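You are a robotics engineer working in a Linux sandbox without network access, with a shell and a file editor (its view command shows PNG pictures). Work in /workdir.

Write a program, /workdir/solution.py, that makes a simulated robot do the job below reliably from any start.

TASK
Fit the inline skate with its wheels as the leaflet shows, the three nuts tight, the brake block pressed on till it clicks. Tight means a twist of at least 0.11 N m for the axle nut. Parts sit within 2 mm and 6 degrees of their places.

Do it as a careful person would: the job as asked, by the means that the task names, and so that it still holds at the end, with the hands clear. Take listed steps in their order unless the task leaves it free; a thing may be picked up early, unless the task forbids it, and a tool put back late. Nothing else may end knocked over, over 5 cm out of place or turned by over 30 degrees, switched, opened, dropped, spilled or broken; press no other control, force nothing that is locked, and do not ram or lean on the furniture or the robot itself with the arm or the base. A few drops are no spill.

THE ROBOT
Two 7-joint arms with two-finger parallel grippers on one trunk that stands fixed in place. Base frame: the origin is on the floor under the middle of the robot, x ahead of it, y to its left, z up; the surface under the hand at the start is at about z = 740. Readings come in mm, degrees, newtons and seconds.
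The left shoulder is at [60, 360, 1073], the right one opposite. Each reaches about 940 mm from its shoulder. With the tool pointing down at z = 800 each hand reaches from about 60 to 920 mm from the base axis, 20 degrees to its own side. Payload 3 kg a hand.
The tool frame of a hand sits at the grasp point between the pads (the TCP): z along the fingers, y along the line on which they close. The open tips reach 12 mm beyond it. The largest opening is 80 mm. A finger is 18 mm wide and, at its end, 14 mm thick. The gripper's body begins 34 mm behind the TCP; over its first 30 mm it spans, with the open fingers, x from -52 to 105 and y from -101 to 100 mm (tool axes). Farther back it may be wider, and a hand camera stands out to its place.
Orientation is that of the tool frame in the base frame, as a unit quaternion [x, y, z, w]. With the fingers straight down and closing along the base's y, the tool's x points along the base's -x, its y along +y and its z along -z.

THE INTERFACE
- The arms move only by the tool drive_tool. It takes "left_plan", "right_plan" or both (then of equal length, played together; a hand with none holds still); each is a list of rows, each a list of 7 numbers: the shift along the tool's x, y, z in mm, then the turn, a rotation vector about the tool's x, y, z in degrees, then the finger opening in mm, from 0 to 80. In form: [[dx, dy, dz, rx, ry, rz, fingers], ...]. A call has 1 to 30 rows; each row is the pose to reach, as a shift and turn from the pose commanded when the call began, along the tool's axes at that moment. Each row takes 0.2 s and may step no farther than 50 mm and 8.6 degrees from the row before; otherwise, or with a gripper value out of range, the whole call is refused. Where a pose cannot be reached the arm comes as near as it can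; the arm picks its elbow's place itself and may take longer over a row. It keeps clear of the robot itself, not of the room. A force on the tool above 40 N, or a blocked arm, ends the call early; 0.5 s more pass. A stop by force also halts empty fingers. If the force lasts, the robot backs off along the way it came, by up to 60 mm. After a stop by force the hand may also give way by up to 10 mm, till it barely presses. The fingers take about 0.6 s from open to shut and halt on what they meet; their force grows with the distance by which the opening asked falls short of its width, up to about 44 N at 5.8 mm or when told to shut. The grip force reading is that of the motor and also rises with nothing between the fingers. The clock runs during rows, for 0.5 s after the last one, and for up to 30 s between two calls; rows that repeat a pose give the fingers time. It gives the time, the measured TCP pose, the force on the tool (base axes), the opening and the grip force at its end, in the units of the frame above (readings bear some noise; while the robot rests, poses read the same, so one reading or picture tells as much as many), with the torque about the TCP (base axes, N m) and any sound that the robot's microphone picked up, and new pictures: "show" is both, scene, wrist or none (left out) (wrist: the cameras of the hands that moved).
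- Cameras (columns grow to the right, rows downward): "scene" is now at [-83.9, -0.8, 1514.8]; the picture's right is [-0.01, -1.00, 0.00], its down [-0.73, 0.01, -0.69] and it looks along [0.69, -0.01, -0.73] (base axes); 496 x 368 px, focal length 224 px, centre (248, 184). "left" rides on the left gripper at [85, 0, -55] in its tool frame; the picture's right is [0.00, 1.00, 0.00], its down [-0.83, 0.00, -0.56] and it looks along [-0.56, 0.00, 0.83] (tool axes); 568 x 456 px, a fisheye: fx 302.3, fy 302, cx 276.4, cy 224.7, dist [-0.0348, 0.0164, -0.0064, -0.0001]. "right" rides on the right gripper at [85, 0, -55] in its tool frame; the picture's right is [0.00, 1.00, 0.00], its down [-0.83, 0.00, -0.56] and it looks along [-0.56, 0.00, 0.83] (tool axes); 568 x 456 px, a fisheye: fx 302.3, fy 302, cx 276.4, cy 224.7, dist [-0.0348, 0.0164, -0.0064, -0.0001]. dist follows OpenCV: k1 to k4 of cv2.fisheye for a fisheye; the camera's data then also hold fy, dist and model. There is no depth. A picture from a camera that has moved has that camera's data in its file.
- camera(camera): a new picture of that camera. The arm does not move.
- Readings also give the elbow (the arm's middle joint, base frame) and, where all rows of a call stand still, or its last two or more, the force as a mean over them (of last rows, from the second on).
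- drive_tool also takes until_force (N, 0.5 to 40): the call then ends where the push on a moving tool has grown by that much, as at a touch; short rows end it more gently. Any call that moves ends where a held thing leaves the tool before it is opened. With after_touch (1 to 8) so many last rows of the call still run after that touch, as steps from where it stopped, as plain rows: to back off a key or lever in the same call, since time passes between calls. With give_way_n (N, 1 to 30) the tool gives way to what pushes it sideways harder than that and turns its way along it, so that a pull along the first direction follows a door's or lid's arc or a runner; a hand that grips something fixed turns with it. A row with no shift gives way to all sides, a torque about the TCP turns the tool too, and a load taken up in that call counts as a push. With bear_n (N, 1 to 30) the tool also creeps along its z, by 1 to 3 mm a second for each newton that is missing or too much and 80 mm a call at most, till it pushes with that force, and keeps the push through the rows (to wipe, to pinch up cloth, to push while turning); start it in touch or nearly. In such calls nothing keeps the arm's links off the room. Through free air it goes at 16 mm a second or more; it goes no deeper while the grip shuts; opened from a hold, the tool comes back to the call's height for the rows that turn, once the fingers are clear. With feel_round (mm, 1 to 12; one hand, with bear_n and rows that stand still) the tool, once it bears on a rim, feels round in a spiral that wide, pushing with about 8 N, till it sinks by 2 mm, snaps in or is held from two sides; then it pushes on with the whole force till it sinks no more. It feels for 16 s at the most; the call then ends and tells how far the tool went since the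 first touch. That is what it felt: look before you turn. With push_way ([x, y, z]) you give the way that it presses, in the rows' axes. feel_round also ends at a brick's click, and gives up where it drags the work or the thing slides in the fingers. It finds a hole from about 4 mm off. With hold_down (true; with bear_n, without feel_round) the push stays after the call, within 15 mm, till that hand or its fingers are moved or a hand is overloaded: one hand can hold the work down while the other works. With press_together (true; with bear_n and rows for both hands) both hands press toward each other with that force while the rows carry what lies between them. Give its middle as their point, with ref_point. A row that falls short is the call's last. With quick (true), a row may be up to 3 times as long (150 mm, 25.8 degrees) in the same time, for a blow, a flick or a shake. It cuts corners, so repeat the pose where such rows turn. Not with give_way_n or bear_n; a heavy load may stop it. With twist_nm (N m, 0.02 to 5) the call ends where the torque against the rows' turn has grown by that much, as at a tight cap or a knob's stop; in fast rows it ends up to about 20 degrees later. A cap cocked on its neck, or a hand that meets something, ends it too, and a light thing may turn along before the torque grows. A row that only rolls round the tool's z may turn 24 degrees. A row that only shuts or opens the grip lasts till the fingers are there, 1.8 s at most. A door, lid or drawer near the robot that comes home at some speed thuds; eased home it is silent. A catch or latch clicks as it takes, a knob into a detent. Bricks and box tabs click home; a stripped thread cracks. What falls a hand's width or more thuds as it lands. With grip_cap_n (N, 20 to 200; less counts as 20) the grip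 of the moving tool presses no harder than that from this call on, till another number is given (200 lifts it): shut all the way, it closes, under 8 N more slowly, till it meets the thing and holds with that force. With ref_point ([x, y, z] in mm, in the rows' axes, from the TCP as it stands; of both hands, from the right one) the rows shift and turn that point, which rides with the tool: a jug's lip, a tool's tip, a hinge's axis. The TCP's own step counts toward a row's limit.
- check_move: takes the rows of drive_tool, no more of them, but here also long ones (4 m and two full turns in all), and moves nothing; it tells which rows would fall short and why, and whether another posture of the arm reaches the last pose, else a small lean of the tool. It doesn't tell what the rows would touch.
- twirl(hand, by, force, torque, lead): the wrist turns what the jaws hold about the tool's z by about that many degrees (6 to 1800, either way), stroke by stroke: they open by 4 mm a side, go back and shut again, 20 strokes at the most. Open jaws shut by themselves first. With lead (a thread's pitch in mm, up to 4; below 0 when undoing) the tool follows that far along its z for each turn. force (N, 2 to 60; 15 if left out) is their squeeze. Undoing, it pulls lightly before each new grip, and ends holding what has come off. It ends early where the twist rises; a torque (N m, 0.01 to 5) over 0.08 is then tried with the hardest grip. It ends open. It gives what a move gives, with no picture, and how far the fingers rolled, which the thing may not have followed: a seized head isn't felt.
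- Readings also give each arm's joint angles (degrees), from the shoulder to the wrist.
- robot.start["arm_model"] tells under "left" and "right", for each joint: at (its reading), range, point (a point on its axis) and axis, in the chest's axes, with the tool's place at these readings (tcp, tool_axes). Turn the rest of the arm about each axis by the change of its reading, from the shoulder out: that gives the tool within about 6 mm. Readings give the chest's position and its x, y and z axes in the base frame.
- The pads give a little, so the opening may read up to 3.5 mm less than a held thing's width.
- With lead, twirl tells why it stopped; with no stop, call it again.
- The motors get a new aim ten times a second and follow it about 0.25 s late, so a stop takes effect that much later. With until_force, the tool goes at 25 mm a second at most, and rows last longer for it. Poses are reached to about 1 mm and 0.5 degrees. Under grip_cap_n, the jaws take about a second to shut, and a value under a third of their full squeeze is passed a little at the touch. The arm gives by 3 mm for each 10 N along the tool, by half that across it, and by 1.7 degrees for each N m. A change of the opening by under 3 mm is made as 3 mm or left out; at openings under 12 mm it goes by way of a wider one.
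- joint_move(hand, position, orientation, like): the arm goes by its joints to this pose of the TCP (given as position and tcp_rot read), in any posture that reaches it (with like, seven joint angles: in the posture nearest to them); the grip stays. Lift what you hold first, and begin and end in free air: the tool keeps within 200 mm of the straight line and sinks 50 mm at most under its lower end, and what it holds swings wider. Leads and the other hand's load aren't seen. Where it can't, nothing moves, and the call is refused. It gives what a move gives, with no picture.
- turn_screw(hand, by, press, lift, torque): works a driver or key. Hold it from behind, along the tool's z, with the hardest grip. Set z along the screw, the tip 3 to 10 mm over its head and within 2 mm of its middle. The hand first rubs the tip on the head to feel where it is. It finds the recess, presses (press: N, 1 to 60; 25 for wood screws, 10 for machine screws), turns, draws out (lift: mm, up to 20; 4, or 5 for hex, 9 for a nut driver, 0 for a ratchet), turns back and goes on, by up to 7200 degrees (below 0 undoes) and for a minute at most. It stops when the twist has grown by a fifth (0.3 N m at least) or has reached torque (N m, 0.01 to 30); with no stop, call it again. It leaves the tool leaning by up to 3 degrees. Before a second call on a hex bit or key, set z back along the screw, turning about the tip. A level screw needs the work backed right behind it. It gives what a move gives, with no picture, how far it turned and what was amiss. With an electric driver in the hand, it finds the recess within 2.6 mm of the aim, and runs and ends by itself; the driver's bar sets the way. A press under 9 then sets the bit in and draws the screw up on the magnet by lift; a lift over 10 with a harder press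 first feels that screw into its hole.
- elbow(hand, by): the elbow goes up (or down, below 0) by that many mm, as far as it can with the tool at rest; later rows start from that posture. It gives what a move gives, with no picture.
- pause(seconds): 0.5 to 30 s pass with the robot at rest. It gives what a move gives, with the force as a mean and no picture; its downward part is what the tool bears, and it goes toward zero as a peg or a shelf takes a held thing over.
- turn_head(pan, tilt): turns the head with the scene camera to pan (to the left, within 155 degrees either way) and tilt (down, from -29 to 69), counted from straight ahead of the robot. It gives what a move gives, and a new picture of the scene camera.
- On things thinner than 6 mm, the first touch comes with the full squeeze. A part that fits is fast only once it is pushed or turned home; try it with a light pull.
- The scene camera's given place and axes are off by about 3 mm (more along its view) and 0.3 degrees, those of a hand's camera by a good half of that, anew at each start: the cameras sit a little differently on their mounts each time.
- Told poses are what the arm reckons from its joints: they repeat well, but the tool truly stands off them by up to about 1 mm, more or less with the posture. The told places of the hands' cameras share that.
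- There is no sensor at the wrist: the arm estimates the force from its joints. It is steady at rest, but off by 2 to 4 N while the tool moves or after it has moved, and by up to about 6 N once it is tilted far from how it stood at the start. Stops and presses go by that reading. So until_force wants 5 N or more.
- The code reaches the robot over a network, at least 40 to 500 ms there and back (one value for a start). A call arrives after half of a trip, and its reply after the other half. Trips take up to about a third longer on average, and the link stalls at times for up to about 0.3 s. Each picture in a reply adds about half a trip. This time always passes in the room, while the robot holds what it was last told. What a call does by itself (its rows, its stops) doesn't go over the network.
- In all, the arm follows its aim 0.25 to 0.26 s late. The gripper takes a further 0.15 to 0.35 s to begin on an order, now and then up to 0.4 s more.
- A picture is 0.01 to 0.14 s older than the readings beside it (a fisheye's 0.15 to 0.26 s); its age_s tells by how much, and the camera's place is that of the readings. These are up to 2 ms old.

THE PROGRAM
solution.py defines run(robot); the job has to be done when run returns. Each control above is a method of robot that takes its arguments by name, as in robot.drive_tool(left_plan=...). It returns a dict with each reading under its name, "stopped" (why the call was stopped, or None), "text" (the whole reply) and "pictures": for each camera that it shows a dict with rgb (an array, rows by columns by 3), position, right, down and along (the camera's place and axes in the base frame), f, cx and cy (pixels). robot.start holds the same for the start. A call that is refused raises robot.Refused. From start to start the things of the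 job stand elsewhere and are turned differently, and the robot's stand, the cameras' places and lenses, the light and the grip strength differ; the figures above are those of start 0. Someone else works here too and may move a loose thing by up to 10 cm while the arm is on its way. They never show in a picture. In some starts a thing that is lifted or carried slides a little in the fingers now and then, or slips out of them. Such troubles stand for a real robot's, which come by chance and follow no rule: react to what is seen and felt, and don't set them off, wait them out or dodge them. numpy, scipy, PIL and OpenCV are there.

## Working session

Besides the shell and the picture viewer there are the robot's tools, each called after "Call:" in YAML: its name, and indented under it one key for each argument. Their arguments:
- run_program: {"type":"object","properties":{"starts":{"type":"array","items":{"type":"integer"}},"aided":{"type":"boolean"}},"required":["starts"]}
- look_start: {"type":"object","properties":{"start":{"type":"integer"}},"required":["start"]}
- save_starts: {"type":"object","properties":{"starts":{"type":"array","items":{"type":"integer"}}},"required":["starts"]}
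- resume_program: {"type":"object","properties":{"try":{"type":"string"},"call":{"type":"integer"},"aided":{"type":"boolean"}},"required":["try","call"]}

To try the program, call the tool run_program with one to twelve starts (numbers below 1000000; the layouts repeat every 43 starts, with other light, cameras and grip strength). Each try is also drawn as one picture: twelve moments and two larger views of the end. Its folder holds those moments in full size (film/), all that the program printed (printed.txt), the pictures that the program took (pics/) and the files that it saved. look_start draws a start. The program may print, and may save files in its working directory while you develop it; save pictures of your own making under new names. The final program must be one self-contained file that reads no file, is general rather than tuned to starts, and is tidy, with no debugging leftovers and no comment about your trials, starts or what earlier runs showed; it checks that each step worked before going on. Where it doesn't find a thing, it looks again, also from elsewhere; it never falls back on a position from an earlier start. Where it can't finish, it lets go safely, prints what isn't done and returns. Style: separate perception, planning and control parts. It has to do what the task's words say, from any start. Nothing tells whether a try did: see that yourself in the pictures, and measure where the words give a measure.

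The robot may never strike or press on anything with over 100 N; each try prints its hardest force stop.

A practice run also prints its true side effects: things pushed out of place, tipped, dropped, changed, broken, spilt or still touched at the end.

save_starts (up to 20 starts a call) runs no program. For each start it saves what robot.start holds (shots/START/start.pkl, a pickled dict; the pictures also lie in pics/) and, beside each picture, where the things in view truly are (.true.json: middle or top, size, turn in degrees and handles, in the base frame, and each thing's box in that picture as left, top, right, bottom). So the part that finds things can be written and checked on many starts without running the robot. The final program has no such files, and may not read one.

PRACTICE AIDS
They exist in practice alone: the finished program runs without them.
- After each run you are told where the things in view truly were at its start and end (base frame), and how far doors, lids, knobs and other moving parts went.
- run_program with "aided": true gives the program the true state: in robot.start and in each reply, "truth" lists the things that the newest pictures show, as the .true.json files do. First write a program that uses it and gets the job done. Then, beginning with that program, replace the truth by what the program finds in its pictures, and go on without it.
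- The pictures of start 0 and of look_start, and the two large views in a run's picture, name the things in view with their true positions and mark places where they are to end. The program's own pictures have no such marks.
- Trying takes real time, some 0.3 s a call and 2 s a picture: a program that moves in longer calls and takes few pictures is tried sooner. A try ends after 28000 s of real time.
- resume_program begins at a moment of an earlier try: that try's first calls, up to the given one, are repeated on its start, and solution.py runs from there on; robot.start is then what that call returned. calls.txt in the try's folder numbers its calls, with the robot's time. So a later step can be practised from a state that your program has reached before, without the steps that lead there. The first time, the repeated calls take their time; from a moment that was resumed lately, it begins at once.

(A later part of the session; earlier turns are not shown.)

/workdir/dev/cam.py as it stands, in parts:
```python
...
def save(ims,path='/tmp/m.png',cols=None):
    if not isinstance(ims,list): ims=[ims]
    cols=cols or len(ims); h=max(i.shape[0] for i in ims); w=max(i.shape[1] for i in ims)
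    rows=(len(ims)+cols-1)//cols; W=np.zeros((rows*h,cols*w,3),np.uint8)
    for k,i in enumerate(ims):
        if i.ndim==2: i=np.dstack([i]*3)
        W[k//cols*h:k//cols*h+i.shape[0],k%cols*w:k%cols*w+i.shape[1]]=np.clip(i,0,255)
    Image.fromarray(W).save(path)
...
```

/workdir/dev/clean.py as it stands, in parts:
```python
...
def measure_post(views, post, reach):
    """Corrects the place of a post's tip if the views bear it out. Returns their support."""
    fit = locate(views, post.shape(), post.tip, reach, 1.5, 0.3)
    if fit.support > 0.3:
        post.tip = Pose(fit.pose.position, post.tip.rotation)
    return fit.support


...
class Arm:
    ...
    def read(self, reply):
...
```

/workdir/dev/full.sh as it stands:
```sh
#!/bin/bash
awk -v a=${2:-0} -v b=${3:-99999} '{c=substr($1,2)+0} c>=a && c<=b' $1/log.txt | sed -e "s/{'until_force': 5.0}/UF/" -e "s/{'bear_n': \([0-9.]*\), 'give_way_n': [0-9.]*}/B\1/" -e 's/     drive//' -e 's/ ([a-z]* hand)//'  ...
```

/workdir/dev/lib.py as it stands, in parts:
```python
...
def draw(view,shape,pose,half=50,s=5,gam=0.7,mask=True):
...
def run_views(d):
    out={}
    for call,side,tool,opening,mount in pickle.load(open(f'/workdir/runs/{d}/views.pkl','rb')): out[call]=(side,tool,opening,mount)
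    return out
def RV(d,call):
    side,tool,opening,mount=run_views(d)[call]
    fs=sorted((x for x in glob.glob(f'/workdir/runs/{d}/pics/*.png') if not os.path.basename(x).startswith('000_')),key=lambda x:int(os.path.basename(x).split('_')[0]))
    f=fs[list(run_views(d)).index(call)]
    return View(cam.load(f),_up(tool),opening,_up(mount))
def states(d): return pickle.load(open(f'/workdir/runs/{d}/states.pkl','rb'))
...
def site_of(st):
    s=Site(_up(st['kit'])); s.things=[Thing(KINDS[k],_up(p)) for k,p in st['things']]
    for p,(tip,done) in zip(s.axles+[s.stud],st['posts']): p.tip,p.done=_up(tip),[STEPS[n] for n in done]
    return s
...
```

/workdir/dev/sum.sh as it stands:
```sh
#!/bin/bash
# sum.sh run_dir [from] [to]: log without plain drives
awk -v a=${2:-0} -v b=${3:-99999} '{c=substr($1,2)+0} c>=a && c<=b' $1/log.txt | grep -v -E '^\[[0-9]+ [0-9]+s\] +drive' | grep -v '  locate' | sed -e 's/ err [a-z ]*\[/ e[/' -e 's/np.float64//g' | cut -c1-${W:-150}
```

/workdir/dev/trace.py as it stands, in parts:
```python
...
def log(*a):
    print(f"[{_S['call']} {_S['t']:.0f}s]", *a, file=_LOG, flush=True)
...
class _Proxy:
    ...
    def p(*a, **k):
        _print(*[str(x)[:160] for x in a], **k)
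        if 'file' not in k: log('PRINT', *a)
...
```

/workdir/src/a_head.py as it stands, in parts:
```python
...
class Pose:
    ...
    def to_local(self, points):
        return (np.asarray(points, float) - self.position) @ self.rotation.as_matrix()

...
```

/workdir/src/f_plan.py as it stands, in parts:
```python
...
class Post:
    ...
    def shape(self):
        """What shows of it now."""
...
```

```bash
cd /workdir; cat dev/trace.py; cat dev/lib.py; for s in 43 53; do echo == $s; dev/sum.sh runs/024_start$s | tail -22; done
```

```text
# ---- development hooks ----
import time as _time, pickle as _pickle, traceback as _tb, functools as _ft
np.set_printoptions(suppress=True, precision=2, linewidth=220)
_S = dict(call=0, t=0.0, views=[], truth=[], t0=_time.time(), job=None)
_LOG = open('log.txt', 'w')
STOP_AT = None
SKIP = None
RESUME = None
def log(*a):
    print(f"[{_S['call']} {_S['t']:.0f}s]", *a, file=_LOG, flush=True)
def _rel(p):
    j = _S['job']
    return (j.site.kit.to_local(p) if j and j.site else np.array(p)).round(1)
def _pp(p): return (p.position.tolist(), p.rotation.as_quat().tolist())
def _up(t): return Pose(np.array(t[0]), Rotation.from_quat(t[1]))
class _Proxy:
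    def __init__(s, r): s._r = r; s.start = r.start; s.Refused = r.Refused
    def __getattr__(s, n):
        f = getattr(s._r, n)
        def g(**k):
            rep = f(**k); _S['call'] += 1; _S['t'] = rep.get('t', _S['t'])
            if rep.get('truth'): _S['truth'] = rep['truth']
            if n != 'camera':
                side = k.get('hand') or ('left' if 'left_plan' in k else 'right')
                o = {a: b for a, b in k.items() if not a.endswith('_plan') and a != 'hand'}
                R = Rotation.from_quat(rep[side + '_tcp_rot'])
                st = (rep['stopped'] or '').replace('the force on the tool changed by as much as was asked', 'TOUCH').replace("; the commanded pose now lies on the row's line, as far along as the tool got", '').replace('stopped in ', '')[:150]
                log('   ', n[:5], side[0], len(k.get(side + '_plan', [])), o or '', np.array(rep[side + '_position']), 'h%.1f' % heading_of(R), 't%.1f' % (180 - Pose(vec(), R).tilt),
                    'w', rep[side + '_grip_width'], 'F', np.array(rep[side + '_ft_force']).round(0), st, rep.get('heard') or '')
            return rep
        return g
def _wrap(owner, name, show):
    f = owner[name] if isinstance(owner, dict) else getattr(owner, name)
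    static = not isinstance(owner, dict) and isinstance(owner.__dict__[name], staticmethod)
    def g(*a, **k):
        t = _time.process_time(); r = f(*a, **k); d = _time.process_time() - t
        try: m = show(r, *a, **k)
        except Exception as e: m = 'show failed %r' % e
        if m is not None: log(name, m, '(%.1fs cpu)' % d if d > 1 else '')
        return r
    if isinstance(owner, dict): owner[name] = g
    else: setattr(owner, name, staticmethod(g) if static else g)
def _err(p):
    c = [t for t in _S['truth'] if 'centre' in t]
    if not c: return ''
    t = min(c, key=lambda t: np.linalg.norm(np.array(t['centre']) - p))
    if np.linalg.norm(np.array(t['centre']) - p) > 15: return ''
    return 'err %s %s tilt %s' % (t['name'], (p - np.array(t['centre'])).round(1), t.get('tilt'))
def _fit(f): return '%s tilt %.1f sup %.2f n %d %s' % (_rel(f.pose.position), f.pose.tilt, f.support, f.runs, _err(f.pose.position))
def _look(r, arm):
    _S['views'].append((_S['call'], arm.side, _pp(r.tool), r.opening, _pp(arm.mount)))
    _pickle.dump(_S['views'], open('views.pkl', 'wb'))
_wrap(Arm, 'look', _look)
_G = globals()
_wrap(_G, 'find_kit', lambda r, v: r and (r.position, r.yaw))
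_wrap(_G, 'calibrate', lambda r, *a: r and ('mount', r[0].position - CAMERA_MOUNT.position, (r[0].rotation * CAMERA_MOUNT.rotation.inv()).as_rotvec(degrees=True), 'pattern', r[1].position, round(r[1].yaw, 2)) or 'FAILED')
_wrap(_G, 'recognise', lambda r, v, k, *a: '%s views %d %s' % (k.name, len(v), _fit(r)))
_wrap(_G, 'detect', lambda r, v, k, s, w: '%s wanted %d: %s' % (k.name, w, [(_rel(t.pose.position).tolist(), round(t.pose.tilt)) for t in r]))
_wrap(_G, 'measure_post', lambda r, v, p, reach: '%s views %d reach %.0f sup %.2f tip %s' % (p.name, len(v), reach, r, _rel(p.tip.position)))
_wrap(_G, 'plan_set_down', lambda r, *a: r and '%s h%.0f t%.0f' % (_rel(r.position), heading_of(r.rotation), 180 - r.tilt))
_wrap(Job, 'check_load', lambda r, arm, v: 'views %d load %s tilt %.1f yaw %.1f w %.1f %s' % (len(v), arm.load.pose.position, arm.load_pose.tilt, arm.load_pose.yaw, arm.load.width, _err(arm.load_pose.position)))
_wrap(Job, 'pick', lambda r, j, arm, th, g: '%s %s ok=%s h%.0f t%.0f open %.0f exact %s rel %.0f cost %.1f' % (th.kind.name, arm.side, r, heading_of(g.tool.rotation), 180 - g.tool.tilt, g.opening, g.exact, g.release, g.cost))
_wrap(Job, 'try_on', lambda r, arm, step, tip, rot: '%s ok=%s height %.1f (seat %.1f)' % (step.name, r, arm.load_pose.position[2] - tip.position[2], step.seat))
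_wrap(Post, 'proud', lambda r, p, step, h: '%s %.1f' % (step.name, r))
_wrap(Job, 'find_on_post', lambda r, *a: str(r))
_wrap(Job, 'feel_board', lambda r, *a: '%.2f' % r)
_loc = locate
def locate(views, shape, guess, reach, *a):
    f = _loc(views, shape, guess, reach, *a)
    import sys
    if sys._getframe(1).f_code.co_name in ('check_load', 'find_on_post'): log('  locate reach', reach, _fit(f), 'moved', (f.pose.position - guess.position).round(1))
    return f
_STEPS = {s.name: s for s in (LOWER_BEARING, SPACER_STEP, WHEEL_STEP, UPPER_BEARING, PLATE_STEP, WASHER_STEP, NUT_STEP, BLOCK_STEP)}
_KINDS = {s.kind.name: s.kind for s in _STEPS.values()}
def _dump(j):
    s = j.site
    return dict(kit=_pp(s.kit), things=[(t.kind.name, _pp(t.pose)) for t in s.things], posts=[(_pp(p.tip), [d.name for d in p.done]) for p in s.axles + [s.stud]],
                arms={k: (_pp(a.mount), _pp(a.aim), a.opening) for k, a in j.arms.items()}, parked=list(j.parked), to_fit={k.name: n for k, n in j.to_fit.items()},
                to_do=[(st.name, p) for st, p in j.to_do], call=_S['call'])
def _restore(j, d):
    s = j.site = Site(_up(d['kit'])); s.things = [Thing(_KINDS[k], _up(p)) for k, p in d['things']]
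    for p, (tip, done) in zip(s.axles + [s.stud], d['posts']): p.tip, p.done = _up(tip), [_STEPS[n] for n in done]
    for k, (m, aim, o) in d['arms'].items(): a = j.arms[k]; a.mount, a.aim, a.opening = _up(m), _up(aim), o
    j.parked = set(d['parked']); j.to_fit = {_KINDS[k]: n for k, n in d['to_fit'].items()}; j.to_do = [(_STEPS[n], p) for n, p in d['to_do']]
    _S['call'] = d['call']
_set_up, _fitstep = Job.set_up, Job.fit
def _set_up2(j):
    _S['job'] = j
    if RESUME: _restore(j, RESUME)
    else: _set_up(j)
    if SKIP: j.to_do = [x for x in j.to_do if not SKIP(*x)]
def _fit2(j, step, post):
    _S.setdefault('states', []).append(_dump(j)); _pickle.dump(_S['states'], open('states.pkl', 'wb'))
    log('=====', step.name, post.name, 'real %.0f min' % ((_time.time() - _S['t0']) / 60))
    if STOP_AT and STOP_AT(step, post): raise Unfinished('the development stop was reached')
    _fitstep(j, step, post)
Job.set_up, Job.fit = _set_up2, _fit2
_run, _print = run, print
def run(robot):
    def p(*a, **k):
        _print(*[str(x)[:160] for x in a], **k)
        if 'file' not in k: log('PRINT', *a)
    _G['print'] = p
    try: _run(_Proxy(robot))
    except Exception:
        _print(_tb.format_exc()[-1500:]); log(_tb.format_exc())
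    _print('calls', _S['call'], 'robot time', _S['t'], 'real min %.1f' % ((_time.time() - _S['t0']) / 60))
import sys,glob,os,pickle,time; sys.path.insert(0,'/workdir/dev')
import cam
from copy import copy
from functools import cached_property
from clean import *
np.set_printoptions(suppress=True,precision=2,linewidth=200)
PP={0:(495,10),1:(495,10),2:(545,-140),3:(595,-40),4:(495,-40),5:(595,10),6:(545,10),7:(645,-40),8:(495,-90),9:(495,10),10:(595,-90),15:(545,-40)}
def V(path,mount=None,width=None):
    p=pickle.load(open(path+'.pkl','rb'))
    v=View(p,Pose(np.array(p['tcp']),Rotation.from_quat(p['quat'])),width or p.get('width',80),mount or CAMERA_MOUNT); return v
def draw(view,shape,pose,half=50,s=5,gam=0.7,mask=True):
    c=view.project(pose.position+UP*np.mean([r[1] for r in shape.rings])); o=c-half
    M=np.array([[s,0,-o[0]*s],[0,s,-o[1]*s]],float)
    im=cv2.warpAffine(cam.gam(view.picture['rgb'],gam),M,(2*half*s,2*half*s),flags=cv2.INTER_CUBIC)
    if mask:
        m=cv2.warpAffine(view.open_sight,M,(2*half*s,2*half*s)); e=cv2.morphologyEx((m>.5).astype(np.uint8),cv2.MORPH_GRADIENT,np.ones((2,2),np.uint8)); im[e>0]=(255,0,255)
    t=Trace(view,shape,pose)
    if len(t.runs):
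      off,cl=t.offsets(pose)
      for r,a,b in zip(t.pixels(pose),off,cl):
        for q in r[1:3]: cv2.circle(im,tuple(((q-o)*s).round().astype(int).tolist()),1,(0,255,0) if abs(a)<.8 and b>.3 else (0,80,255),-1)
    return im
M={k:Pose(a,Rotation.from_quat(b)) for k,(a,b) in pickle.load(open('/workdir/dev/mounts.pkl','rb')).items()}
def meanscore(data,sh):
    tot=n=0
    for vs,pose in data:
        for v in vs:
            t=Trace(v,sh,pose)
            if len(t.runs): tot+=t.scores(pose,np.zeros((1,3)))[0]; n+=len(t.runs)
    return tot/max(n,1)
def tune(mk,x,data,freedom,rounds=3,steps=(0.6,0.3,0.15)):
    x=dict(x)
    for st in steps[:rounds]:
        data=[(vs,refine(vs,mk(**x),p,freedom).pose) for vs,p in data]
        for k in x:
            c=[(meanscore(data,mk(**dict(x,**{k:x[k]+st*j}))),j) for j in (-2,-1,0,1,2)]
            x[k]=round(x[k]+st*max(c)[1],2)
    fits=[refine(vs,mk(**x),p,freedom) for vs,p in data]
    print(x,np.array([f.support for f in fits])); return x,fits
import json
from PIL import Image
def _up(t): return Pose(np.array(t[0]), Rotation.from_quat(t[1]))
def run_views(d):
    out={}
    for call,side,tool,opening,mount in pickle.load(open(f'/workdir/runs/{d}/views.pkl','rb')): out[call]=(side,tool,opening,mount)
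    return out
def RV(d,call):
    side,tool,opening,mount=run_views(d)[call]
    fs=sorted((x for x in glob.glob(f'/workdir/runs/{d}/pics/*.png') if not os.path.basename(x).startswith('000_')),key=lambda x:int(os.path.basename(x).split('_')[0]))
    f=fs[list(run_views(d)).index(call)]
    return View(cam.load(f),_up(tool),opening,_up(mount))
def states(d): return pickle.load(open(f'/workdir/runs/{d}/states.pkl','rb'))
STEPS = {s.name: s for s in (LOWER_BEARING, SPACER_STEP, WHEEL_STEP, UPPER_BEARING, PLATE_STEP, WASHER_STEP, NUT_STEP, BLOCK_STEP)}
KINDS = {s.kind.name: s.kind for s in STEPS.values()}
def site_of(st):
    s=Site(_up(st['kit'])); s.things=[Thing(KINDS[k],_up(p)) for k,p in st['things']]
    for p,(tip,done) in zip(s.axles+[s.stud],st['posts']): p.tip,p.done=_up(tip),[STEPS[n] for n in done]
    return s
def V0(path):
    p=pickle.load(open(path+'.pkl','rb')); c=Pose(np.array(p['position']),Rotation.from_matrix(cam.axes(p).T))
    return View(p,c.compose(CAMERA_MOUNT.relative(Pose(vec()))),80,CAMERA_MOUNT)
== 43
[406 630s] check_load views 1 load [24.05  0.12 10.63] tilt 0.6 yaw 0.0 w 31.0 e[-0.6  1.  -0.7] tilt 0 
[406 630s] pick plate right ok=True h90 t7 open 46 exact True rel 0 cost 9.1 
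[412 635s] measure_post middle axle views 2 reach 4 sup 0.46 tip [102.1 -10.6  81.7] 
[412 635s] measure_post toe axle views 2 reach 4 sup 0.54 tip [102.1 -90.6  82.5] 
[412 635s] measure_post heel axle views 2 reach 4 sup 0.39 tip [102.   69.6  81.5] 
[412 635s] check_load views 3 load [24.11  0.13 10.61] tilt 0.7 yaw -0.0 w 31.0 e[-0.4  1.5 -1.1] tilt 0 
[416 642s] try_on plate ok=True height -17.0 (seat -16.5) 
[417 643s] ===== washer middle axle real 15 min
[423 655s] recognise washer views 2 [180.3 280.   13. ] tilt 0.0 sup 0.79 n 72 e[-0.2  0.3  0.1] tilt 0 
[432 667s] check_load views 1 load [-0.33 -0.1   9.44] tilt 0.0 yaw 0.1 w 16.6 e[-0.   0.2 -0.4] tilt 0 
[432 667s] pick washer left ok=True h-0 t0 open 32 exact True rel 0 cost 0.1 
[436 672s] measure_post middle axle views 2 reach 4 sup 0.52 tip [103.3 -10.7  79.7] 
[440 677s] try_on washer ok=False height 3.5 (seat -13.6) 
[444 680s] measure_post middle axle views 2 reach 4 sup 0.55 tip [103.4 -10.8  79.4] 
[444 680s] check_load views 2 load [-0.39 -0.04  9.44] tilt 0.6 yaw -0.5 w 16.6 e[-0.3  0.3 -0.6] tilt 1 
[452 692s] try_on washer ok=True height -10.3 (seat -13.6) 
[458 703s] proud washer 1.6 
[463 712s] proud washer 1.7 
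[467 719s] proud washer 1.6 
[472 728s] proud washer 1.9 
[473 729s] PRINT Stopped, as the washer on the middle axle stands 1.9 mm proud.
[475 735s] PRINT Not done: washer on the middle axle, washer on the toe axle, washer on the heel axle, nut on the middle axle, nut on the toe axle, nu
== 53
[443 678s] measure_post middle axle views 2 reach 4 sup 0.48 tip [102.9  -9.8  81.2] 
[443 678s] measure_post toe axle views 2 reach 4 sup 0.48 tip [101.6 -89.7  81.4] 
[443 678s] measure_post heel axle views 2 reach 4 sup 0.47 tip [102.6  70.   81.5] 
[443 678s] check_load views 3 load [24.19  0.03 10.19] tilt 0.6 yaw -0.0 w 31.0 e[ 0.3  1.2 -1.1] tilt 0 
[446 683s] try_on plate ok=True height -16.9 (seat -16.5) 
[447 684s] ===== washer middle axle real 16 min
[453 696s] recognise washer views 2 [180.5 280.4  13. ] tilt 0.0 sup 0.82 n 71 e[0.5 0.6 0.4] tilt 0 
[461 706s] check_load views 1 load [-0.18  0.2   9.84] tilt 0.0 yaw 0.0 w 16.8 e[-0.  -0.2  0.3] tilt 0 
[461 706s] pick washer left ok=True h-0 t0 open 32 exact True rel 0 cost 0.3 
[465 710s] measure_post middle axle views 2 reach 4 sup 0.67 tip [104.2  -9.6  79.1] 
[472 719s] try_on washer ok=False height 4.3 (seat -13.6) 
[476 722s] measure_post middle axle views 2 reach 4 sup 0.66 tip [103.7  -9.6  79.2] 
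[476 722s] check_load views 2 load [-0.46  0.31  9.84] tilt 0.3 yaw -0.1 w 16.8 e[ 0.8 -0.1  0.8] tilt 3 
[483 730s] try_on washer ok=False height 4.0 (seat -13.6) 
[487 734s] try_on washer ok=False height 4.4 (seat -13.6) 
[491 741s] try_on washer ok=True height -10.3 (seat -13.6) 
[498 753s] proud washer 1.8 
[504 764s] proud washer 2.1 
[509 773s] proud washer 1.9 
[518 786s] proud washer 1.9 
[519 787s] PRINT Stopped, as the washer on the middle axle stands 1.9 mm proud.
[521 794s] PRINT Not done: washer on the middle axle, washer on the toe axle, washer on the heel axle, nut on the middle axle, nut on the toe axle, nu
```

```bash
cd /workdir; for s in 47 58; do echo == $s; dev/sum.sh runs/024_start$s | tail -22; done; echo == 50;  dev/sum.sh runs/024_start50 | tail -30
```

```text
== 47
[3 5s] find_kit (array([494.25, -39.09, 752.  ]), 0.0) 
[6 13s] feel_board 752.40 
[14 27s] calibrate ('mount', array([ 0.46, -0.8 , -2.28]), array([-0.05, -0.  ,  0.01]), 'pattern', array([495.1 , -39.64, 752.4 ]), -0.02) (1.3s cpu)
[23 44s] recognise wheel views 3 [ 219.8 -354.5   13.4] tilt 0.0 sup 0.75 n 97 e[-2.2 -1.2  1.7] tilt 0 
[23 44s] recognise wheel views 3 [ 252.8 -236.    12.7] tilt 0.0 sup 0.76 n 77 e[-2.2 -0.7  1.1] tilt 0 
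[23 44s] recognise wheel views 2 [ -55.9 -259.9    9.9] tilt 28.4 sup 0.86 n 44 e[-1.9 -1.5  2.3] tilt 29 (1.8s cpu)
[23 44s] detect wheel wanted 3: [([-55.9, -259.9, 12.4], 28), ([252.8, -236.0, 11.5], 0), ([219.8, -354.5, 11.5], 0)] (3.4s cpu)
[23 44s] recognise nut views 2 [  83.5 -397.6    9.4] tilt 0.0 sup 0.71 n 50  
[23 44s] recognise nut views 2 [  81.5 -283.4    8.8] tilt 0.0 sup 0.79 n 49  
[23 44s] recognise nut views 2 [  47.1 -216.3    9.4] tilt 0.0 sup 0.77 n 49  
[23 44s] detect nut wanted 3: [([81.5, -283.4, 8.0], 0), ([47.1, -216.3, 8.0], 0), ([83.5, -397.6, 8.0], 0)] (1.5s cpu)
[23 44s] recognise brake block views 2 [  91.6 -336.6   13. ] tilt 0.0 sup 0.71 n 51  
[23 44s] detect brake block wanted 1: [([91.6, -336.6, 12.5], 0)] 
[27 56s] recognise plate views 2 [-2.5 -1.6 13.9] tilt 0.0 sup 0.63 n 144 e[-2.4 -1.2  2.3] tilt 0 
[29 63s] PRINT Stopped, as the right arm was stopped: stopped in row 12 (right hand): the force on the tool passed its limit at 40 N (the readings are
[31 69s] PRINT Not done: lower bearing on the middle axle, lower bearing on the toe axle, lower bearing on the heel axle, spacer on the middle axle, s
== 58
[3 4s] find_kit (array([541.91, -39.54, 752.  ]), 0.0) 
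[6 10s] feel_board 752.20 
[14 20s] calibrate ('mount', array([-1.34, -1.05, -1.62]), array([ 0.04, -0.23,  0.  ]), 'pattern', array([544.06, -39.88, 752.2 ]), -0.17) (1.3s cpu)
[23 33s] recognise wheel views 2 [  74.6 -246.7    9.2] tilt 0.0 sup 0.79 n 58 e[-0.1 -1.8 -2.6] tilt 0 
[23 33s] recognise wheel views 2 [  -8.1 -418.7    7.1] tilt 0.0 sup 0.78 n 55 e[-0.2 -1.5 -4.7] tilt 0 
[23 33s] recognise wheel views 3 [ 261.  -176.9    9.2] tilt 0.0 sup 0.82 n 69 e[ 0.5 -2.5 -2.6] tilt 0 
[23 33s] detect wheel wanted 3: [([261.0, -176.9, 11.5], 0), ([74.6, -246.7, 11.5], 0), ([-8.1, -418.7, 11.5], 0)] (1.4s cpu)
[23 33s] recognise nut views 2 [  74.  -332.3    3.4] tilt 0.0 sup 0.69 n 45  
[23 33s] recognise nut views 2 [  79.1 -370.7    2.4] tilt 0.0 sup 0.76 n 48  
[23 33s] recognise nut views 3 [ 332.8 -270.3   -7.6] tilt 180.0 sup 0.46 n 90  (3.1s cpu)
[23 33s] recognise nut views 2 [ -88.1 -198.4   -3.7] tilt 102.3 sup 0.00 n 0  (1.9s cpu)
[23 33s] recognise nut views 3 [ 175.9 -450.8  -14.2] tilt 0.0 sup 0.00 n 0  
[23 33s] recognise nut views 2 [ -50.9 -271.2   -1.8] tilt 94.8 sup 0.00 n 0  (2.5s cpu)
[23 33s] detect nut wanted 3: [([79.1, -370.7, 8.0], 0), ([74.0, -332.3, 8.0], 0), ([332.8, -270.3, -4.0], 180)] (9.3s cpu)
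[23 33s] recognise brake block views 3 [ 229.7 -281.1    8.5] tilt 0.0 sup 0.57 n 94  
[23 33s] detect brake block wanted 1: [([229.7, -281.1, 12.5], 0)] (1.3s cpu)
[27 50s] recognise plate views 2 [ 3.1 -1.6  8.4] tilt 0.0 sup 0.77 n 144 e[ 2.1 -1.5 -3.4] tilt 0 
[30 56s] feel_board 752.30 
[38 66s] calibrate FAILED 
[44 73s] calibrate FAILED 
[44 73s] PRINT Stopped, as the right camera could not be calibrated.
[45 77s] PRINT Not done: lower bearing on the middle axle, lower bearing on the toe axle, lower bearing on the heel axle, spacer on the middle axle, s
== 50
[446 879s] recognise bearing views 2 [ 13.3 150.4   2.5] tilt 0.0 sup 0.79 n 104 e[-1.  -0.6  0.7] tilt 0 
[453 890s] check_load views 1 load [ 0.08  0.07 10.15] tilt 0.0 yaw 0.0 w 20.6 e[-0.5 -0.5  0.8] tilt 0 
[453 890s] pick bearing right ok=True h-0 t0 open 36 exact True rel 0 cost 0.5 
[457 896s] measure_post toe axle views 2 reach 4 sup 0.67 tip [102.3 -89.9  80.8] 
[459 902s] try_on upper bearing ok=True height -18.1 (seat -22.7) 
[465 915s] proud upper bearing -0.7 
[466 917s] ===== upper bearing heel axle real 18 min
[472 929s] recognise bearing views 2 [ 60.5 215.3  11.4] tilt 0.0 sup 0.81 n 104 e[0.6 0.1 1.7] tilt 0 
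[482 945s] check_load views 1 load [-0.59 -0.    9.9 ] tilt 0.1 yaw -0.4 w 20.7 e[ 0.8 -0.5  0.7] tilt 0 
[482 945s] pick bearing left ok=True h-0 t0 open 36 exact True rel 0 cost 0.2 
[486 951s] measure_post heel axle views 2 reach 4 sup 0.64 tip [103.2  70.   82.2] 
[489 958s] try_on upper bearing ok=True height -17.9 (seat -22.7) 
[496 972s] proud upper bearing -0.8 
[497 974s] ===== plate middle axle real 19 min
[503 987s] recognise plate views 2 [ 0.4 -0.  10.2] tilt 0.0 sup 0.73 n 129 e[-0.5  0.  -0.5] tilt 0 
[513 1004s] check_load views 1 load [24.44  0.15  9.19] tilt 0.0 yaw -0.1 w 30.9 e[-1.3  0.3 -0.7] tilt 0 
[513 1004s] pick plate right ok=True h90 t7 open 46 exact True rel 0 cost 10.4 
[519 1012s] measure_post middle axle views 2 reach 4 sup 0.55 tip [102.2 -10.1  80.9] 
[519 1012s] measure_post toe axle views 2 reach 4 sup 0.60 tip [102.  -90.5  80.6] 
[519 1012s] measure_post heel axle views 2 reach 4 sup 0.46 tip [102.3  69.5  81. ] 
[519 1012s] check_load views 3 load [24.48  0.15  9.17] tilt 0.2 yaw -0.0 w 30.9 e[-0.4 -0.3 -0.2] tilt 0 
[523 1021s] try_on plate ok=True height -16.9 (seat -16.5) 
[524 1022s] ===== washer middle axle real 20 min
[530 1037s] recognise washer views 2 [180.6 280.6  13.3] tilt 0.0 sup 0.64 n 67 e[ 1.  -0.1  1.6] tilt 0 
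[536 1047s] check_load views 1 load [-0.23  0.04 10.1 ] tilt 0.0 yaw -0.3 w 16.7 e[ 0.9 -0.8  1.6] tilt 0 
[536 1047s] pick washer left ok=True h-0 t0 open 32 exact False rel 0 cost 25.8 
[536 1047s] plan_set_down [ 14.8 150.   12. ] h-0 t0 
[546 1069s] recognise washer views 2 [ 13.9 150.5  -0.3] tilt 0.0 sup 0.72 n 70 e[-0.3 -0.5 -0. ] tilt 0 
[546 1069s] PRINT Stopped, as no washer is to be found within reach.
[547 1076s] PRINT Not done: washer on the middle axle, washer on the toe axle, washer on the heel axle, nut on the middle axle, nut on the toe axle, n
```

```bash
cd /workdir; dev/full.sh runs/024_start43 417 473 | cut -c1-170; cat > /tmp/t1.py <<'E'
exec(open('/workdir/dev/lib.py').read())
ims=[]
for d,calls in (('024_start43',(434,436)),('024_start53',(463,465))):
    st=states(d)[-1]; s=site_of(st); p=s.axles[0]
    vs=[RV(d,c) for c in calls]
    print(s.kit.to_local(p.tip.position), measure_post(vs,p,4), s.kit.to_local(p.tip.position))
    ims+=[draw(v,p.shape(),p.tip,half=70,s=4) for v in vs]
cam.save(ims,2)
E
python3 /tmp/t1.py
```

```text
[417 643s] r 2  [594.9  24.1 827.4] h89.9 t7.1 w 37.1 F [1. 0. 0.]  
[417 643s] ===== washer middle axle real 15 min
[418 646s] r 3  [595.2  24.3 875.3] h89.9 t7.1 w 37.1 F [ 1. -1.  0.]  
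[419 651s] r 16  [ 431.5 -479.  1001.2] h-0.0 t0.5 w 80.0 F [0. 0. 0.]  
[420 654s] l 11  [717.6 332.6 820.5] h0.0 t0.5 w 31.7 F [-0.  1.  0.]  
[422 655s] l 4  [674.7 291.4 802.4] h-0.5 t0.2 w 31.7 F [-0. -1.  0.]  
[423 655s] recognise washer views 2 [180.3 280.   13. ] tilt 0.0 sup 0.79 n 72 err axle washer [-0.2  0.3  0.1] tilt 0 
[424 657s] l 3  [675.2 291.1 786.3] h-0.5 t0.2 w 31.7 F [-0. -0.  0.]  
[425 658s] l 2  [675.2 291.1 786.4] h-0.5 t0.2 w 31.7 F [-0. -0.  1.]  
[426 660s] l 3  [674.6 290.2 786.1] h0.5 t0.3 w 31.7 F [0. 0. 0.]  
[427 661s] l 3  [675.4 290.4 786.4] h-0.3 t0.3 w 31.7 F [ 0.  1. -1.]  
[428 662s] l 3  [674.9 290.2 785.9] h0.0 t0.4 w 31.7 F [1. 0. 0.]  
[429 664s] l 4 UF [674.6 290.4 774.4] h0.1 t0.4 w 31.7 F [ 0.  1. -0.]  
[430 665s] l 2  [674.6 290.4 774.5] h0.0 t0.4 w 16.6 F [0. 1. 0.]  
[431 667s] l 5  [674.6 290.3 814. ] h0.1 t0.4 w 16.6 F [-1. -1. -0.]  
[432 667s]   locate reach 2.5 [180.5 279.9  52.5] tilt 0.0 sup 0.72 n 31 err axle washer [-0.   0.2 -0.4] tilt 0 moved [ 0.2 -0.1 -0. ]
[432 667s] check_load views 1 load [-0.33 -0.1   9.44] tilt 0.0 yaw 0.1 w 16.6 err axle washer [-0.   0.2 -0.4] tilt 0 
[432 667s] pick washer left ok=True h-0 t0 open 32 exact True rel 0 cost 0.1 
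[433 670s] l 10  [616.3  38.  878. ] h-0.2 t0.3 w 16.6 F [-1.  0.  1.]  
[435 672s] l 4  [616.  -37.8 878.2] h-0.2 t0.3 w 16.6 F [-1. -0.  0.]  
[436 672s] measure_post middle axle views 2 reach 4 sup 0.52 tip [103.3 -10.7  79.7] 
[437 673s] l 3  [597.2   0.5 844.4] h-0.2 t0.3 w 16.6 F [ 0.  0. -0.]  
[438 674s] l 3  [597.3  -0.3 845.2] h0.1 t0.2 w 16.6 F [2. 1. 0.]  
[439 676s] l 8 UF [597.1  -0.1 842.3] h0.1 t0.3 w 16.6 F [1. 0. 0.] row 4: TOUCH 
[440 677s] l 2  [597.   -0.5 844.7] h0.1 t0.2 w 16.6 F [ 0. -0. -1.]  
[440 677s] try_on washer ok=False height 3.5 (seat -13.6) 
[441 678s] l 5  [616.9 -38.  876.5] h-0.5 t0.4 w 16.6 F [-0.  1.  0.]  
[443 680s] l 4  [617.3  38.3 876.8] h-0.5 t0.4 w 16.6 F [0. 0. 0.]  
[444 680s] measure_post middle axle views 2 reach 4 sup 0.55 tip [103.4 -10.8  79.4] 
[444 680s]   locate reach 2.5 [123.4  28.  115.3] tilt 0.6 sup 0.74 n 62 err axle washer [-0.3  0.3 -0.6] tilt 1 moved [ 0.1  0.1 -0. ]
[444 680s] check_load views 2 load [-0.39 -0.04  9.44] tilt 0.6 yaw -0.5 w 16.6 err axle washer [-0.3  0.3 -0.6] tilt 1 
[445 682s] l 3  [596.9   0.  844.5] h-0.5 t0.4 w 16.6 F [0. 1. 0.]  
[446 683s] l 3  [597.5   0.1 845.3] h0.2 t0.3 w 16.6 F [0. 1. 0.]  
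[447 684s] l 3  [596.8  -0.3 844.9] h-0.2 t0.2 w 16.6 F [1. 1. 0.]  
[448 685s] l 3  [597.9  -0.2 845.2] h0.2 t0.6 w 16.6 F [-0. -1.  0.]  
[449 686s] l 3  [596.7  -0.4 844.8] h-0.2 t0.2 w 16.6 F [1. 0. 0.]  
[450 688s] l 8 UF [596.8  -0.2 830.6] h-0.3 t0.2 w 16.6 F [1. 1. 1.] row 8: TOUCH 
[451 691s] l 8 B6 [596.9  -0.3 830.6] h-0.2 t0.1 w 16.6 F [-0.  2.  5.]  
[452 692s] l 5 B4.0 [596.9  -0.3 830.6] h-0.2 t0.1 w 16.6 F [0. 2. 5.]  
[452 692s] try_on washer ok=True height -10.3 (seat -13.6) 
[453 694s] l 2  [596.8  -0.2 830.6] h-0.2 t0.2 w 22.7 F [1. 1. 1.]  
[454 695s] l 2  [596.7  -0.2 837.9] h-0.2 t0.2 w 22.7 F [-0.  1.  0.]  
[455 696s] l 3  [598.   -0.4 837.9] h-0.2 t0.2 w 11.8 F [-1.  0.  0.]  
[456 698s] l 2  [598.   -0.4 838. ] h-0.2 t0.2 w 11.8 F [-1.  0.  0.]  
[457 699s] l 3  [597.6  -0.8 839. ] h0.3 t0.1 w 11.8 F [-0.  1.  0.]  
[458 703s] l 24 {'until_force': 30.0} [597.8  -0.8 832.5] h0.3 t0.0 w 11.8 F [0. 0. 4.] row 19: TOUCH 
[458 703s] proud washer 1.6 
[459 704s] l 2  [597.1  -0.9 836.7] h0.3 t0.1 w 11.8 F [-0.  1.  1.]  
[460 705s] l 3  [597.1  -0.9 836.7] h-0.2 t0.1 w 11.8 F [0. 1. 1.]  
[461 706s] l 2  [597.1  -0.9 836.7] h-0.2 t0.1 w 11.8 F [0. 1. 0.]  
[462 708s] l 3  [597.9  -0.1 837.2] h0.1 t0.0 w 11.8 F [1. 0. 1.]  
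[463 712s] l 23 {'until_force': 30.0} [598.6  -0.5 832.6] h0.1 t0.3 w 11.8 F [-1.  1.  3.] row 18: TOUCH 
[463 712s] proud washer 1.7 
[464 713s] l 2  [597.8   0.3 836.8] h0.1 t0.3 w 11.8 F [0. 0. 1.]  
[465 714s] l 3  [597.4  -0.  836.9] h0.1 t0.3 w 11.8 F [0. 0. 1.]  
[466 715s] l 2  [597.3  -0.  836.8] h0.1 t0.3 w 11.8 F [-0.  0.  1.]  
[467 719s] l 23 {'until_force': 30.0} [597.9  -0.9 832.5] h0.1 t0.3 w 11.8 F [1. 1. 3.] row 18: TOUCH 
[467 719s] proud washer 1.6 
[468 720s] l 2  [596.7  -0.6 836.6] h0.1 t0.3 w 11.8 F [ 1. -0.  1.]  
[469 722s] l 3  [596.8  -0.7 836.9] h0.1 t0.3 w 11.8 F [ 0. -0.  1.]  
[470 723s] l 2  [596.7  -0.7 836.8] h0.1 t0.3 w 11.8 F [ 1. -0.  1.]  
[471 724s] l 3  [598.   -0.5 837.4] h-0.0 t0.2 w 11.8 F [-0.  1. -1.]  
[472 728s] l 23 {'until_force': 30.0} [599.2  -0.5 832.8] h0.0 t0.1 w 11.8 F [2. 0. 3.] row 18: TOUCH 
[472 728s] proud washer 1.9 
[473 729s] l 2  [598.6  -0.4 836.8] h0.0 t0.1 w 11.8 F [ 1.  0. -0.]  
[473 729s] PRINT Stopped, as the washer on the middle axle stands 1.9 mm proud.
[102.09 -10.57  81.69] 0.5235343400823522 [103.27 -10.73  79.7 ]
[102.92  -9.76  81.17] 0.6736893904846794 [104.16  -9.62  79.05]Traceback (most recent call last):
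    format = EXTENSION[ext]
             ~~~~~~~~~^^^^^
KeyError: ''

The above exception was the direct cause of the following exception:

Traceback (most recent call last):
  File "/tmp/t1.py", line 8, in <module>
    cam.save(ims,2)
    ~~~~~~~~^^^^^^^
  File "/workdir/dev/cam.py", line 69, in save
    Image.fromarray(W).save(path)
    ~~~~~~~~~~~~~~~~~~~~~~~^^^^^^
ValueError: unknown file extension: 
```

```bash
cd /workdir; sed -n 55,72p dev/cam.py; sed -i 's/cam.save(ims,2)/cam.save(ims,cols=2)/' /tmp/t1.py; python3 /tmp/t1.py
```

```text
            if c<im.shape[1]: im[::4,c]=(0,255,0); cv2.putText(im,str(y),(c,10),0,0.4,(255,0,255),1)
    return im
def tri(obs):
    A=np.zeros((3,3)); b=np.zeros(3)
    for p,uv in obs:
        d=ray(p,np.array(uv,float)); P=np.eye(3)-np.outer(d,d); A+=P; b+=P@p['position']
    return np.linalg.solve(A,b)
def save(ims,path='/tmp/m.png',cols=None):
    if not isinstance(ims,list): ims=[ims]
    cols=cols or len(ims); h=max(i.shape[0] for i in ims); w=max(i.shape[1] for i in ims)
    rows=(len(ims)+cols-1)//cols; W=np.zeros((rows*h,cols*w,3),np.uint8)
    for k,i in enumerate(ims):
        if i.ndim==2: i=np.dstack([i]*3)
        W[k//cols*h:k//cols*h+i.shape[0],k%cols*w:k%cols*w+i.shape[1]]=np.clip(i,0,255)
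    Image.fromarray(W).save(path)
def zoom(path,s=3,b=(140,410,250,440)):
    return cv2.resize(load(path)['rgb'][b[2]:b[3],b[0]:b[1]][::-1,::-1],None,fx=s,fy=s,interpolation=cv2.INTER_CUBIC)
def gam(im,g=0.6): return (255*(im/255.)**g).astype(np.uint8)
[102.09 -10.57  81.69] 0.5235343400823522 [103.27 -10.73  79.7 ]
[102.92  -9.76  81.17] 0.6736893904846794 [104.16  -9.62  79.05]
```

View /tmp/m.png

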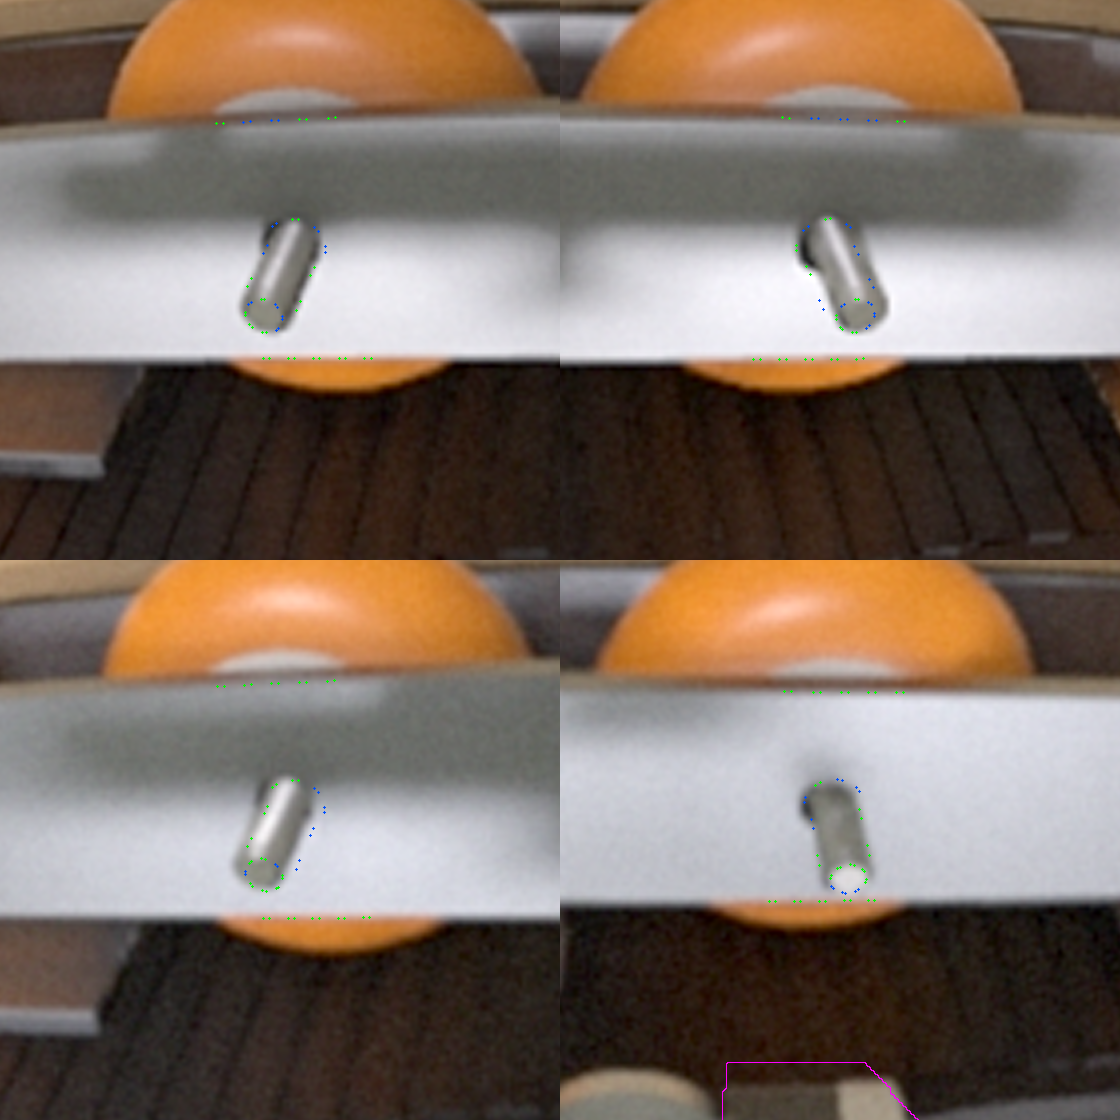

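```bash
cd /workdir; ls runs; grep -l "===== washer" runs/*/log.txt; for d in runs/024_start44; do dev/sum.sh $d | grep -E "measure_post|try_on|proud|=====" | tail -62 | cut -c1-110; done
```

```text
002_start1
003_start0
005_start0
006_start0
007_start0
008_start0
009_start0
010_start0
011_start0
012_start0
013_start0
014_start0
015_start0
016_start0
017_start0
018_start0
020_start1
020_start15
020_start4
020_start7
021_start10
021_start12
021_start2
021_start3
021_start5
021_start6
021_start8
021_start9
022_start44
022_start47
023_start44
023_start47
023_start50
024_start43
024_start44
024_start47
024_start50
024_start53
024_start58
runs/024_start43/log.txt
runs/024_start44/log.txt
runs/024_start50/log.txt
runs/024_start53/log.txt
[174 277s] ===== spacer heel axle real 5 min
[191 299s] measure_post heel axle views 2 reach 4 sup 0.69 tip [102.6  70.   81.9] 
[198 312s] try_on spacer ok=True height -31.1 (seat -31.2) 
[199 314s] ===== wheel middle axle real 6 min
[239 370s] measure_post middle axle views 2 reach 4 sup 0.65 tip [104.3 -10.1  82.1] 
[241 376s] try_on wheel ok=True height -31.2 (seat -31.3) 
[246 385s] proud wheel -0.2 
[247 386s] ===== wheel toe axle real 7 min
[265 412s] measure_post toe axle views 2 reach 4 sup 0.62 tip [105.2 -90.1  81.2] 
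[271 425s] try_on wheel ok=True height -29.7 (seat -31.3) 
[278 437s] proud wheel 0.7 
[279 438s] ===== wheel heel axle real 9 min
[296 462s] measure_post heel axle views 2 reach 4 sup 0.65 tip [104.4  70.1  81. ] 
[299 469s] try_on wheel ok=True height -30.7 (seat -31.3) 
[304 479s] proud wheel 1.0 
[305 480s] ===== upper bearing middle axle real 10 min
[322 506s] measure_post middle axle views 2 reach 4 sup 0.57 tip [102.9  -9.7  82.4] 
[326 512s] try_on upper bearing ok=True height -17.3 (seat -22.7) 
[333 525s] proud upper bearing -0.5 
[334 526s] ===== upper bearing toe axle real 11 min
[351 550s] measure_post toe axle views 2 reach 4 sup 0.55 tip [103.7 -89.7  82.6] 
[356 558s] try_on upper bearing ok=True height -17.3 (seat -22.7) 
[362 569s] proud upper bearing -0.7 
[363 570s] ===== upper bearing heel axle real 12 min
[379 591s] measure_post heel axle views 2 reach 4 sup 0.59 tip [102.6  69.9  82.4] 
[382 597s] try_on upper bearing ok=True height -18.2 (seat -22.7) 
[387 606s] proud upper bearing -0.7 
[388 607s] ===== plate middle axle real 13 min
[408 636s] measure_post middle axle views 2 reach 4 sup 0.62 tip [104.5 -10.1  82.4] 
[408 636s] measure_post toe axle views 2 reach 4 sup 0.59 tip [104.7 -90.   83.2] 
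[408 636s] measure_post heel axle views 2 reach 4 sup 0.48 tip [104.6  69.9  82. ] 
[414 645s] try_on plate ok=True height -16.6 (seat -16.5) 
[415 647s] ===== washer middle axle real 14 min
[432 674s] measure_post middle axle views 2 reach 4 sup 0.43 tip [104.  -10.4  81.2] 
[437 683s] try_on washer ok=True height -11.9 (seat -13.6) 
[442 692s] proud washer -0.0 
[443 694s] ===== washer toe axle real 16 min
[463 722s] measure_post toe axle views 2 reach 4 sup 0.49 tip [103.7 -90.   81.9] 
[469 731s] try_on washer ok=True height -13.1 (seat -13.6) 
[470 732s] ===== washer heel axle real 17 min
[487 754s] measure_post heel axle views 2 reach 4 sup 0.44 tip [103.4  69.6  81.3] 
[490 759s] try_on washer ok=False height 4.1 (seat -13.6) 
[494 762s] measure_post heel axle views 2 reach 4 sup 0.41 tip [103.   69.9  81. ] 
[496 764s] measure_post heel axle views 3 reach 8 sup 0.53 tip [103.   70.   81.6] 
[502 775s] try_on washer ok=True height -12.1 (seat -13.6) 
[508 785s] proud washer -0.6 
[509 786s] ===== nut middle axle real 20 min
[528 816s] measure_post middle axle views 2 reach 4 sup 0.53 tip [104.9  -9.9  80.9] 
[534 824s] try_on nut ok=True height 2.8 (seat -4.7) 
[555 937s] proud nut 1.2 
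[556 938s] ===== nut toe axle real 28 min
[573 962s] measure_post toe axle views 2 reach 4 sup 0.54 tip [104.5 -89.8  81.6] 
[577 968s] try_on nut ok=True height 1.5 (seat -4.7) 
[602 1084s] proud nut 0.8 
[603 1085s] ===== nut heel axle real 37 min
[651 1165s] measure_post heel axle views 2 reach 4 sup 0.55 tip [105.4  70.   80.4] 
[654 1170s] try_on nut ok=True height 2.8 (seat -4.7) 
[676 1273s] proud nut 1.8 
[677 1274s] ===== brake block brake stud real 46 min
[693 1299s] measure_post brake stud views 2 reach 4 sup 0.65 tip [100.3 127.8  56.2] 
[700 1311s] try_on brake block ok=True height -4.3 (seat -3.5) 
[706 1322s] proud brake block -1.3 
```

```bash
cd /workdir; cat > dev/posts.py <<'E'
import re
def post_events(d):
    """(step, post index, side, [calls], state, logged tip)"""
    ev=[]; sts=states(d); rv=run_views(d); k=-1
    for line in open(f'/workdir/runs/{d}/log.txt'):
        m=re.match(r'\[(\d+) \d+s\] (.*)',line)
        if not m: continue
        c=int(m[1]); t=m[2]
        if t.startswith('====='): k+=1
        m=re.match(r'measure_post (\w+) \w+ views (\d) reach 4 sup (\S+) tip \[(.*)\]',t)
        if m and k>=0 and sts[k]['to_do'][0][0]!='plate':
            calls=[x for x in rv if x<=c][-2:]
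            ev.append((sts[k]['to_do'][0][0],['middle','toe','heel','brake'].index(m[1]),rv[calls[0]][0],calls,sts[k],np.array(m[4].split(),float),float(m[3])))
    return ev
E
cat > /tmp/t2.py <<'E'
exec(open('/workdir/dev/lib.py').read()); exec(open('/workdir/dev/posts.py').read())
for d in sorted(os.listdir('/workdir/runs')):
    if d<'022': continue
    try: ev=post_events(d)
    except Exception as e: continue
    print(d)
    for i in range(3):
      for side in ('left','right'):
        r=[(e[0][:3],e[5][0],e[5][2]) for e in ev if e[1]==i and e[2]==side]
        if r: print('  ',i,side[0],' '.join('%s %.1f/%.1f'%x for x in r))
E
python3 /tmp/t2.py
```

```text
022_start44
   0 l low 102.8/81.6
   1 l low 98.8/85.0
   2 l low 98.4/80.4
023_start44
   0 l low 102.6/82.1 spa 101.8/82.4
   0 r whe 103.5/82.0
   1 l low 102.2/81.9 spa 102.7/81.7
   2 l low 101.9/81.7 spa 101.6/82.2
023_start47
   0 l low 100.8/82.1 spa 100.9/82.6
   0 r whe 101.6/81.1
   1 l low 101.2/80.5 spa 100.6/81.6 spa 100.7/82.1
   2 l low 100.8/81.8 spa 101.3/82.1
023_start50
   0 r low 101.6/80.7 spa 101.4/80.3 whe 102.8/80.5
   1 r low 101.9/80.2 spa 102.5/80.1
   2 l low 102.1/80.9 spa 103.2/81.5 spa 103.5/81.4
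024_start43
   0 l low 101.5/81.3 spa 101.9/81.5 upp 102.4/81.9 was 103.3/79.7 was 103.4/79.4
   0 r whe 100.8/81.9
   1 l low 102.4/80.5 spa 102.5/82.3 upp 102.8/82.0
   1 r whe 101.7/81.6
   2 l low 101.5/81.4 spa 101.5/81.3 upp 102.1/82.3
   2 r whe 101.6/81.6
024_start44
   0 l low 102.4/82.3 spa 103.3/81.6 upp 102.9/82.4 was 104.0/81.2
   0 r whe 104.3/82.1 nut 104.9/80.9
   1 l low 103.5/81.3 spa 104.1/81.7 upp 103.7/82.6 was 103.7/81.9
   1 r whe 105.2/81.2 nut 104.5/81.6
   2 l low 102.1/82.1 spa 102.6/81.9 upp 102.6/82.4 was 103.4/81.3 was 103.0/81.0
   2 r whe 104.4/81.0 nut 105.4/80.4
024_start50
   0 r low 101.1/80.4 spa 102.1/80.3 whe 101.8/80.6 upp 101.9/80.7
   1 r low 101.3/80.5 spa 102.3/80.5 spa 102.1/80.3 whe 102.1/80.7 upp 102.3/80.8
   2 l low 102.4/80.0 spa 102.8/81.5 upp 103.2/82.2
   2 r whe 101.8/80.6
024_start53
   0 l low 101.7/81.3 spa 102.4/81.5 upp 103.1/81.8 was 104.2/79.1 was 103.7/79.2
   0 r whe 101.7/79.9
   1 r low 101.9/80.8 spa 102.5/80.2 whe 102.5/81.0 upp 101.6/81.9
   2 l low 101.6/81.5 spa 102.1/81.9 upp 101.9/82.8
   2 r whe 102.4/80.4
```

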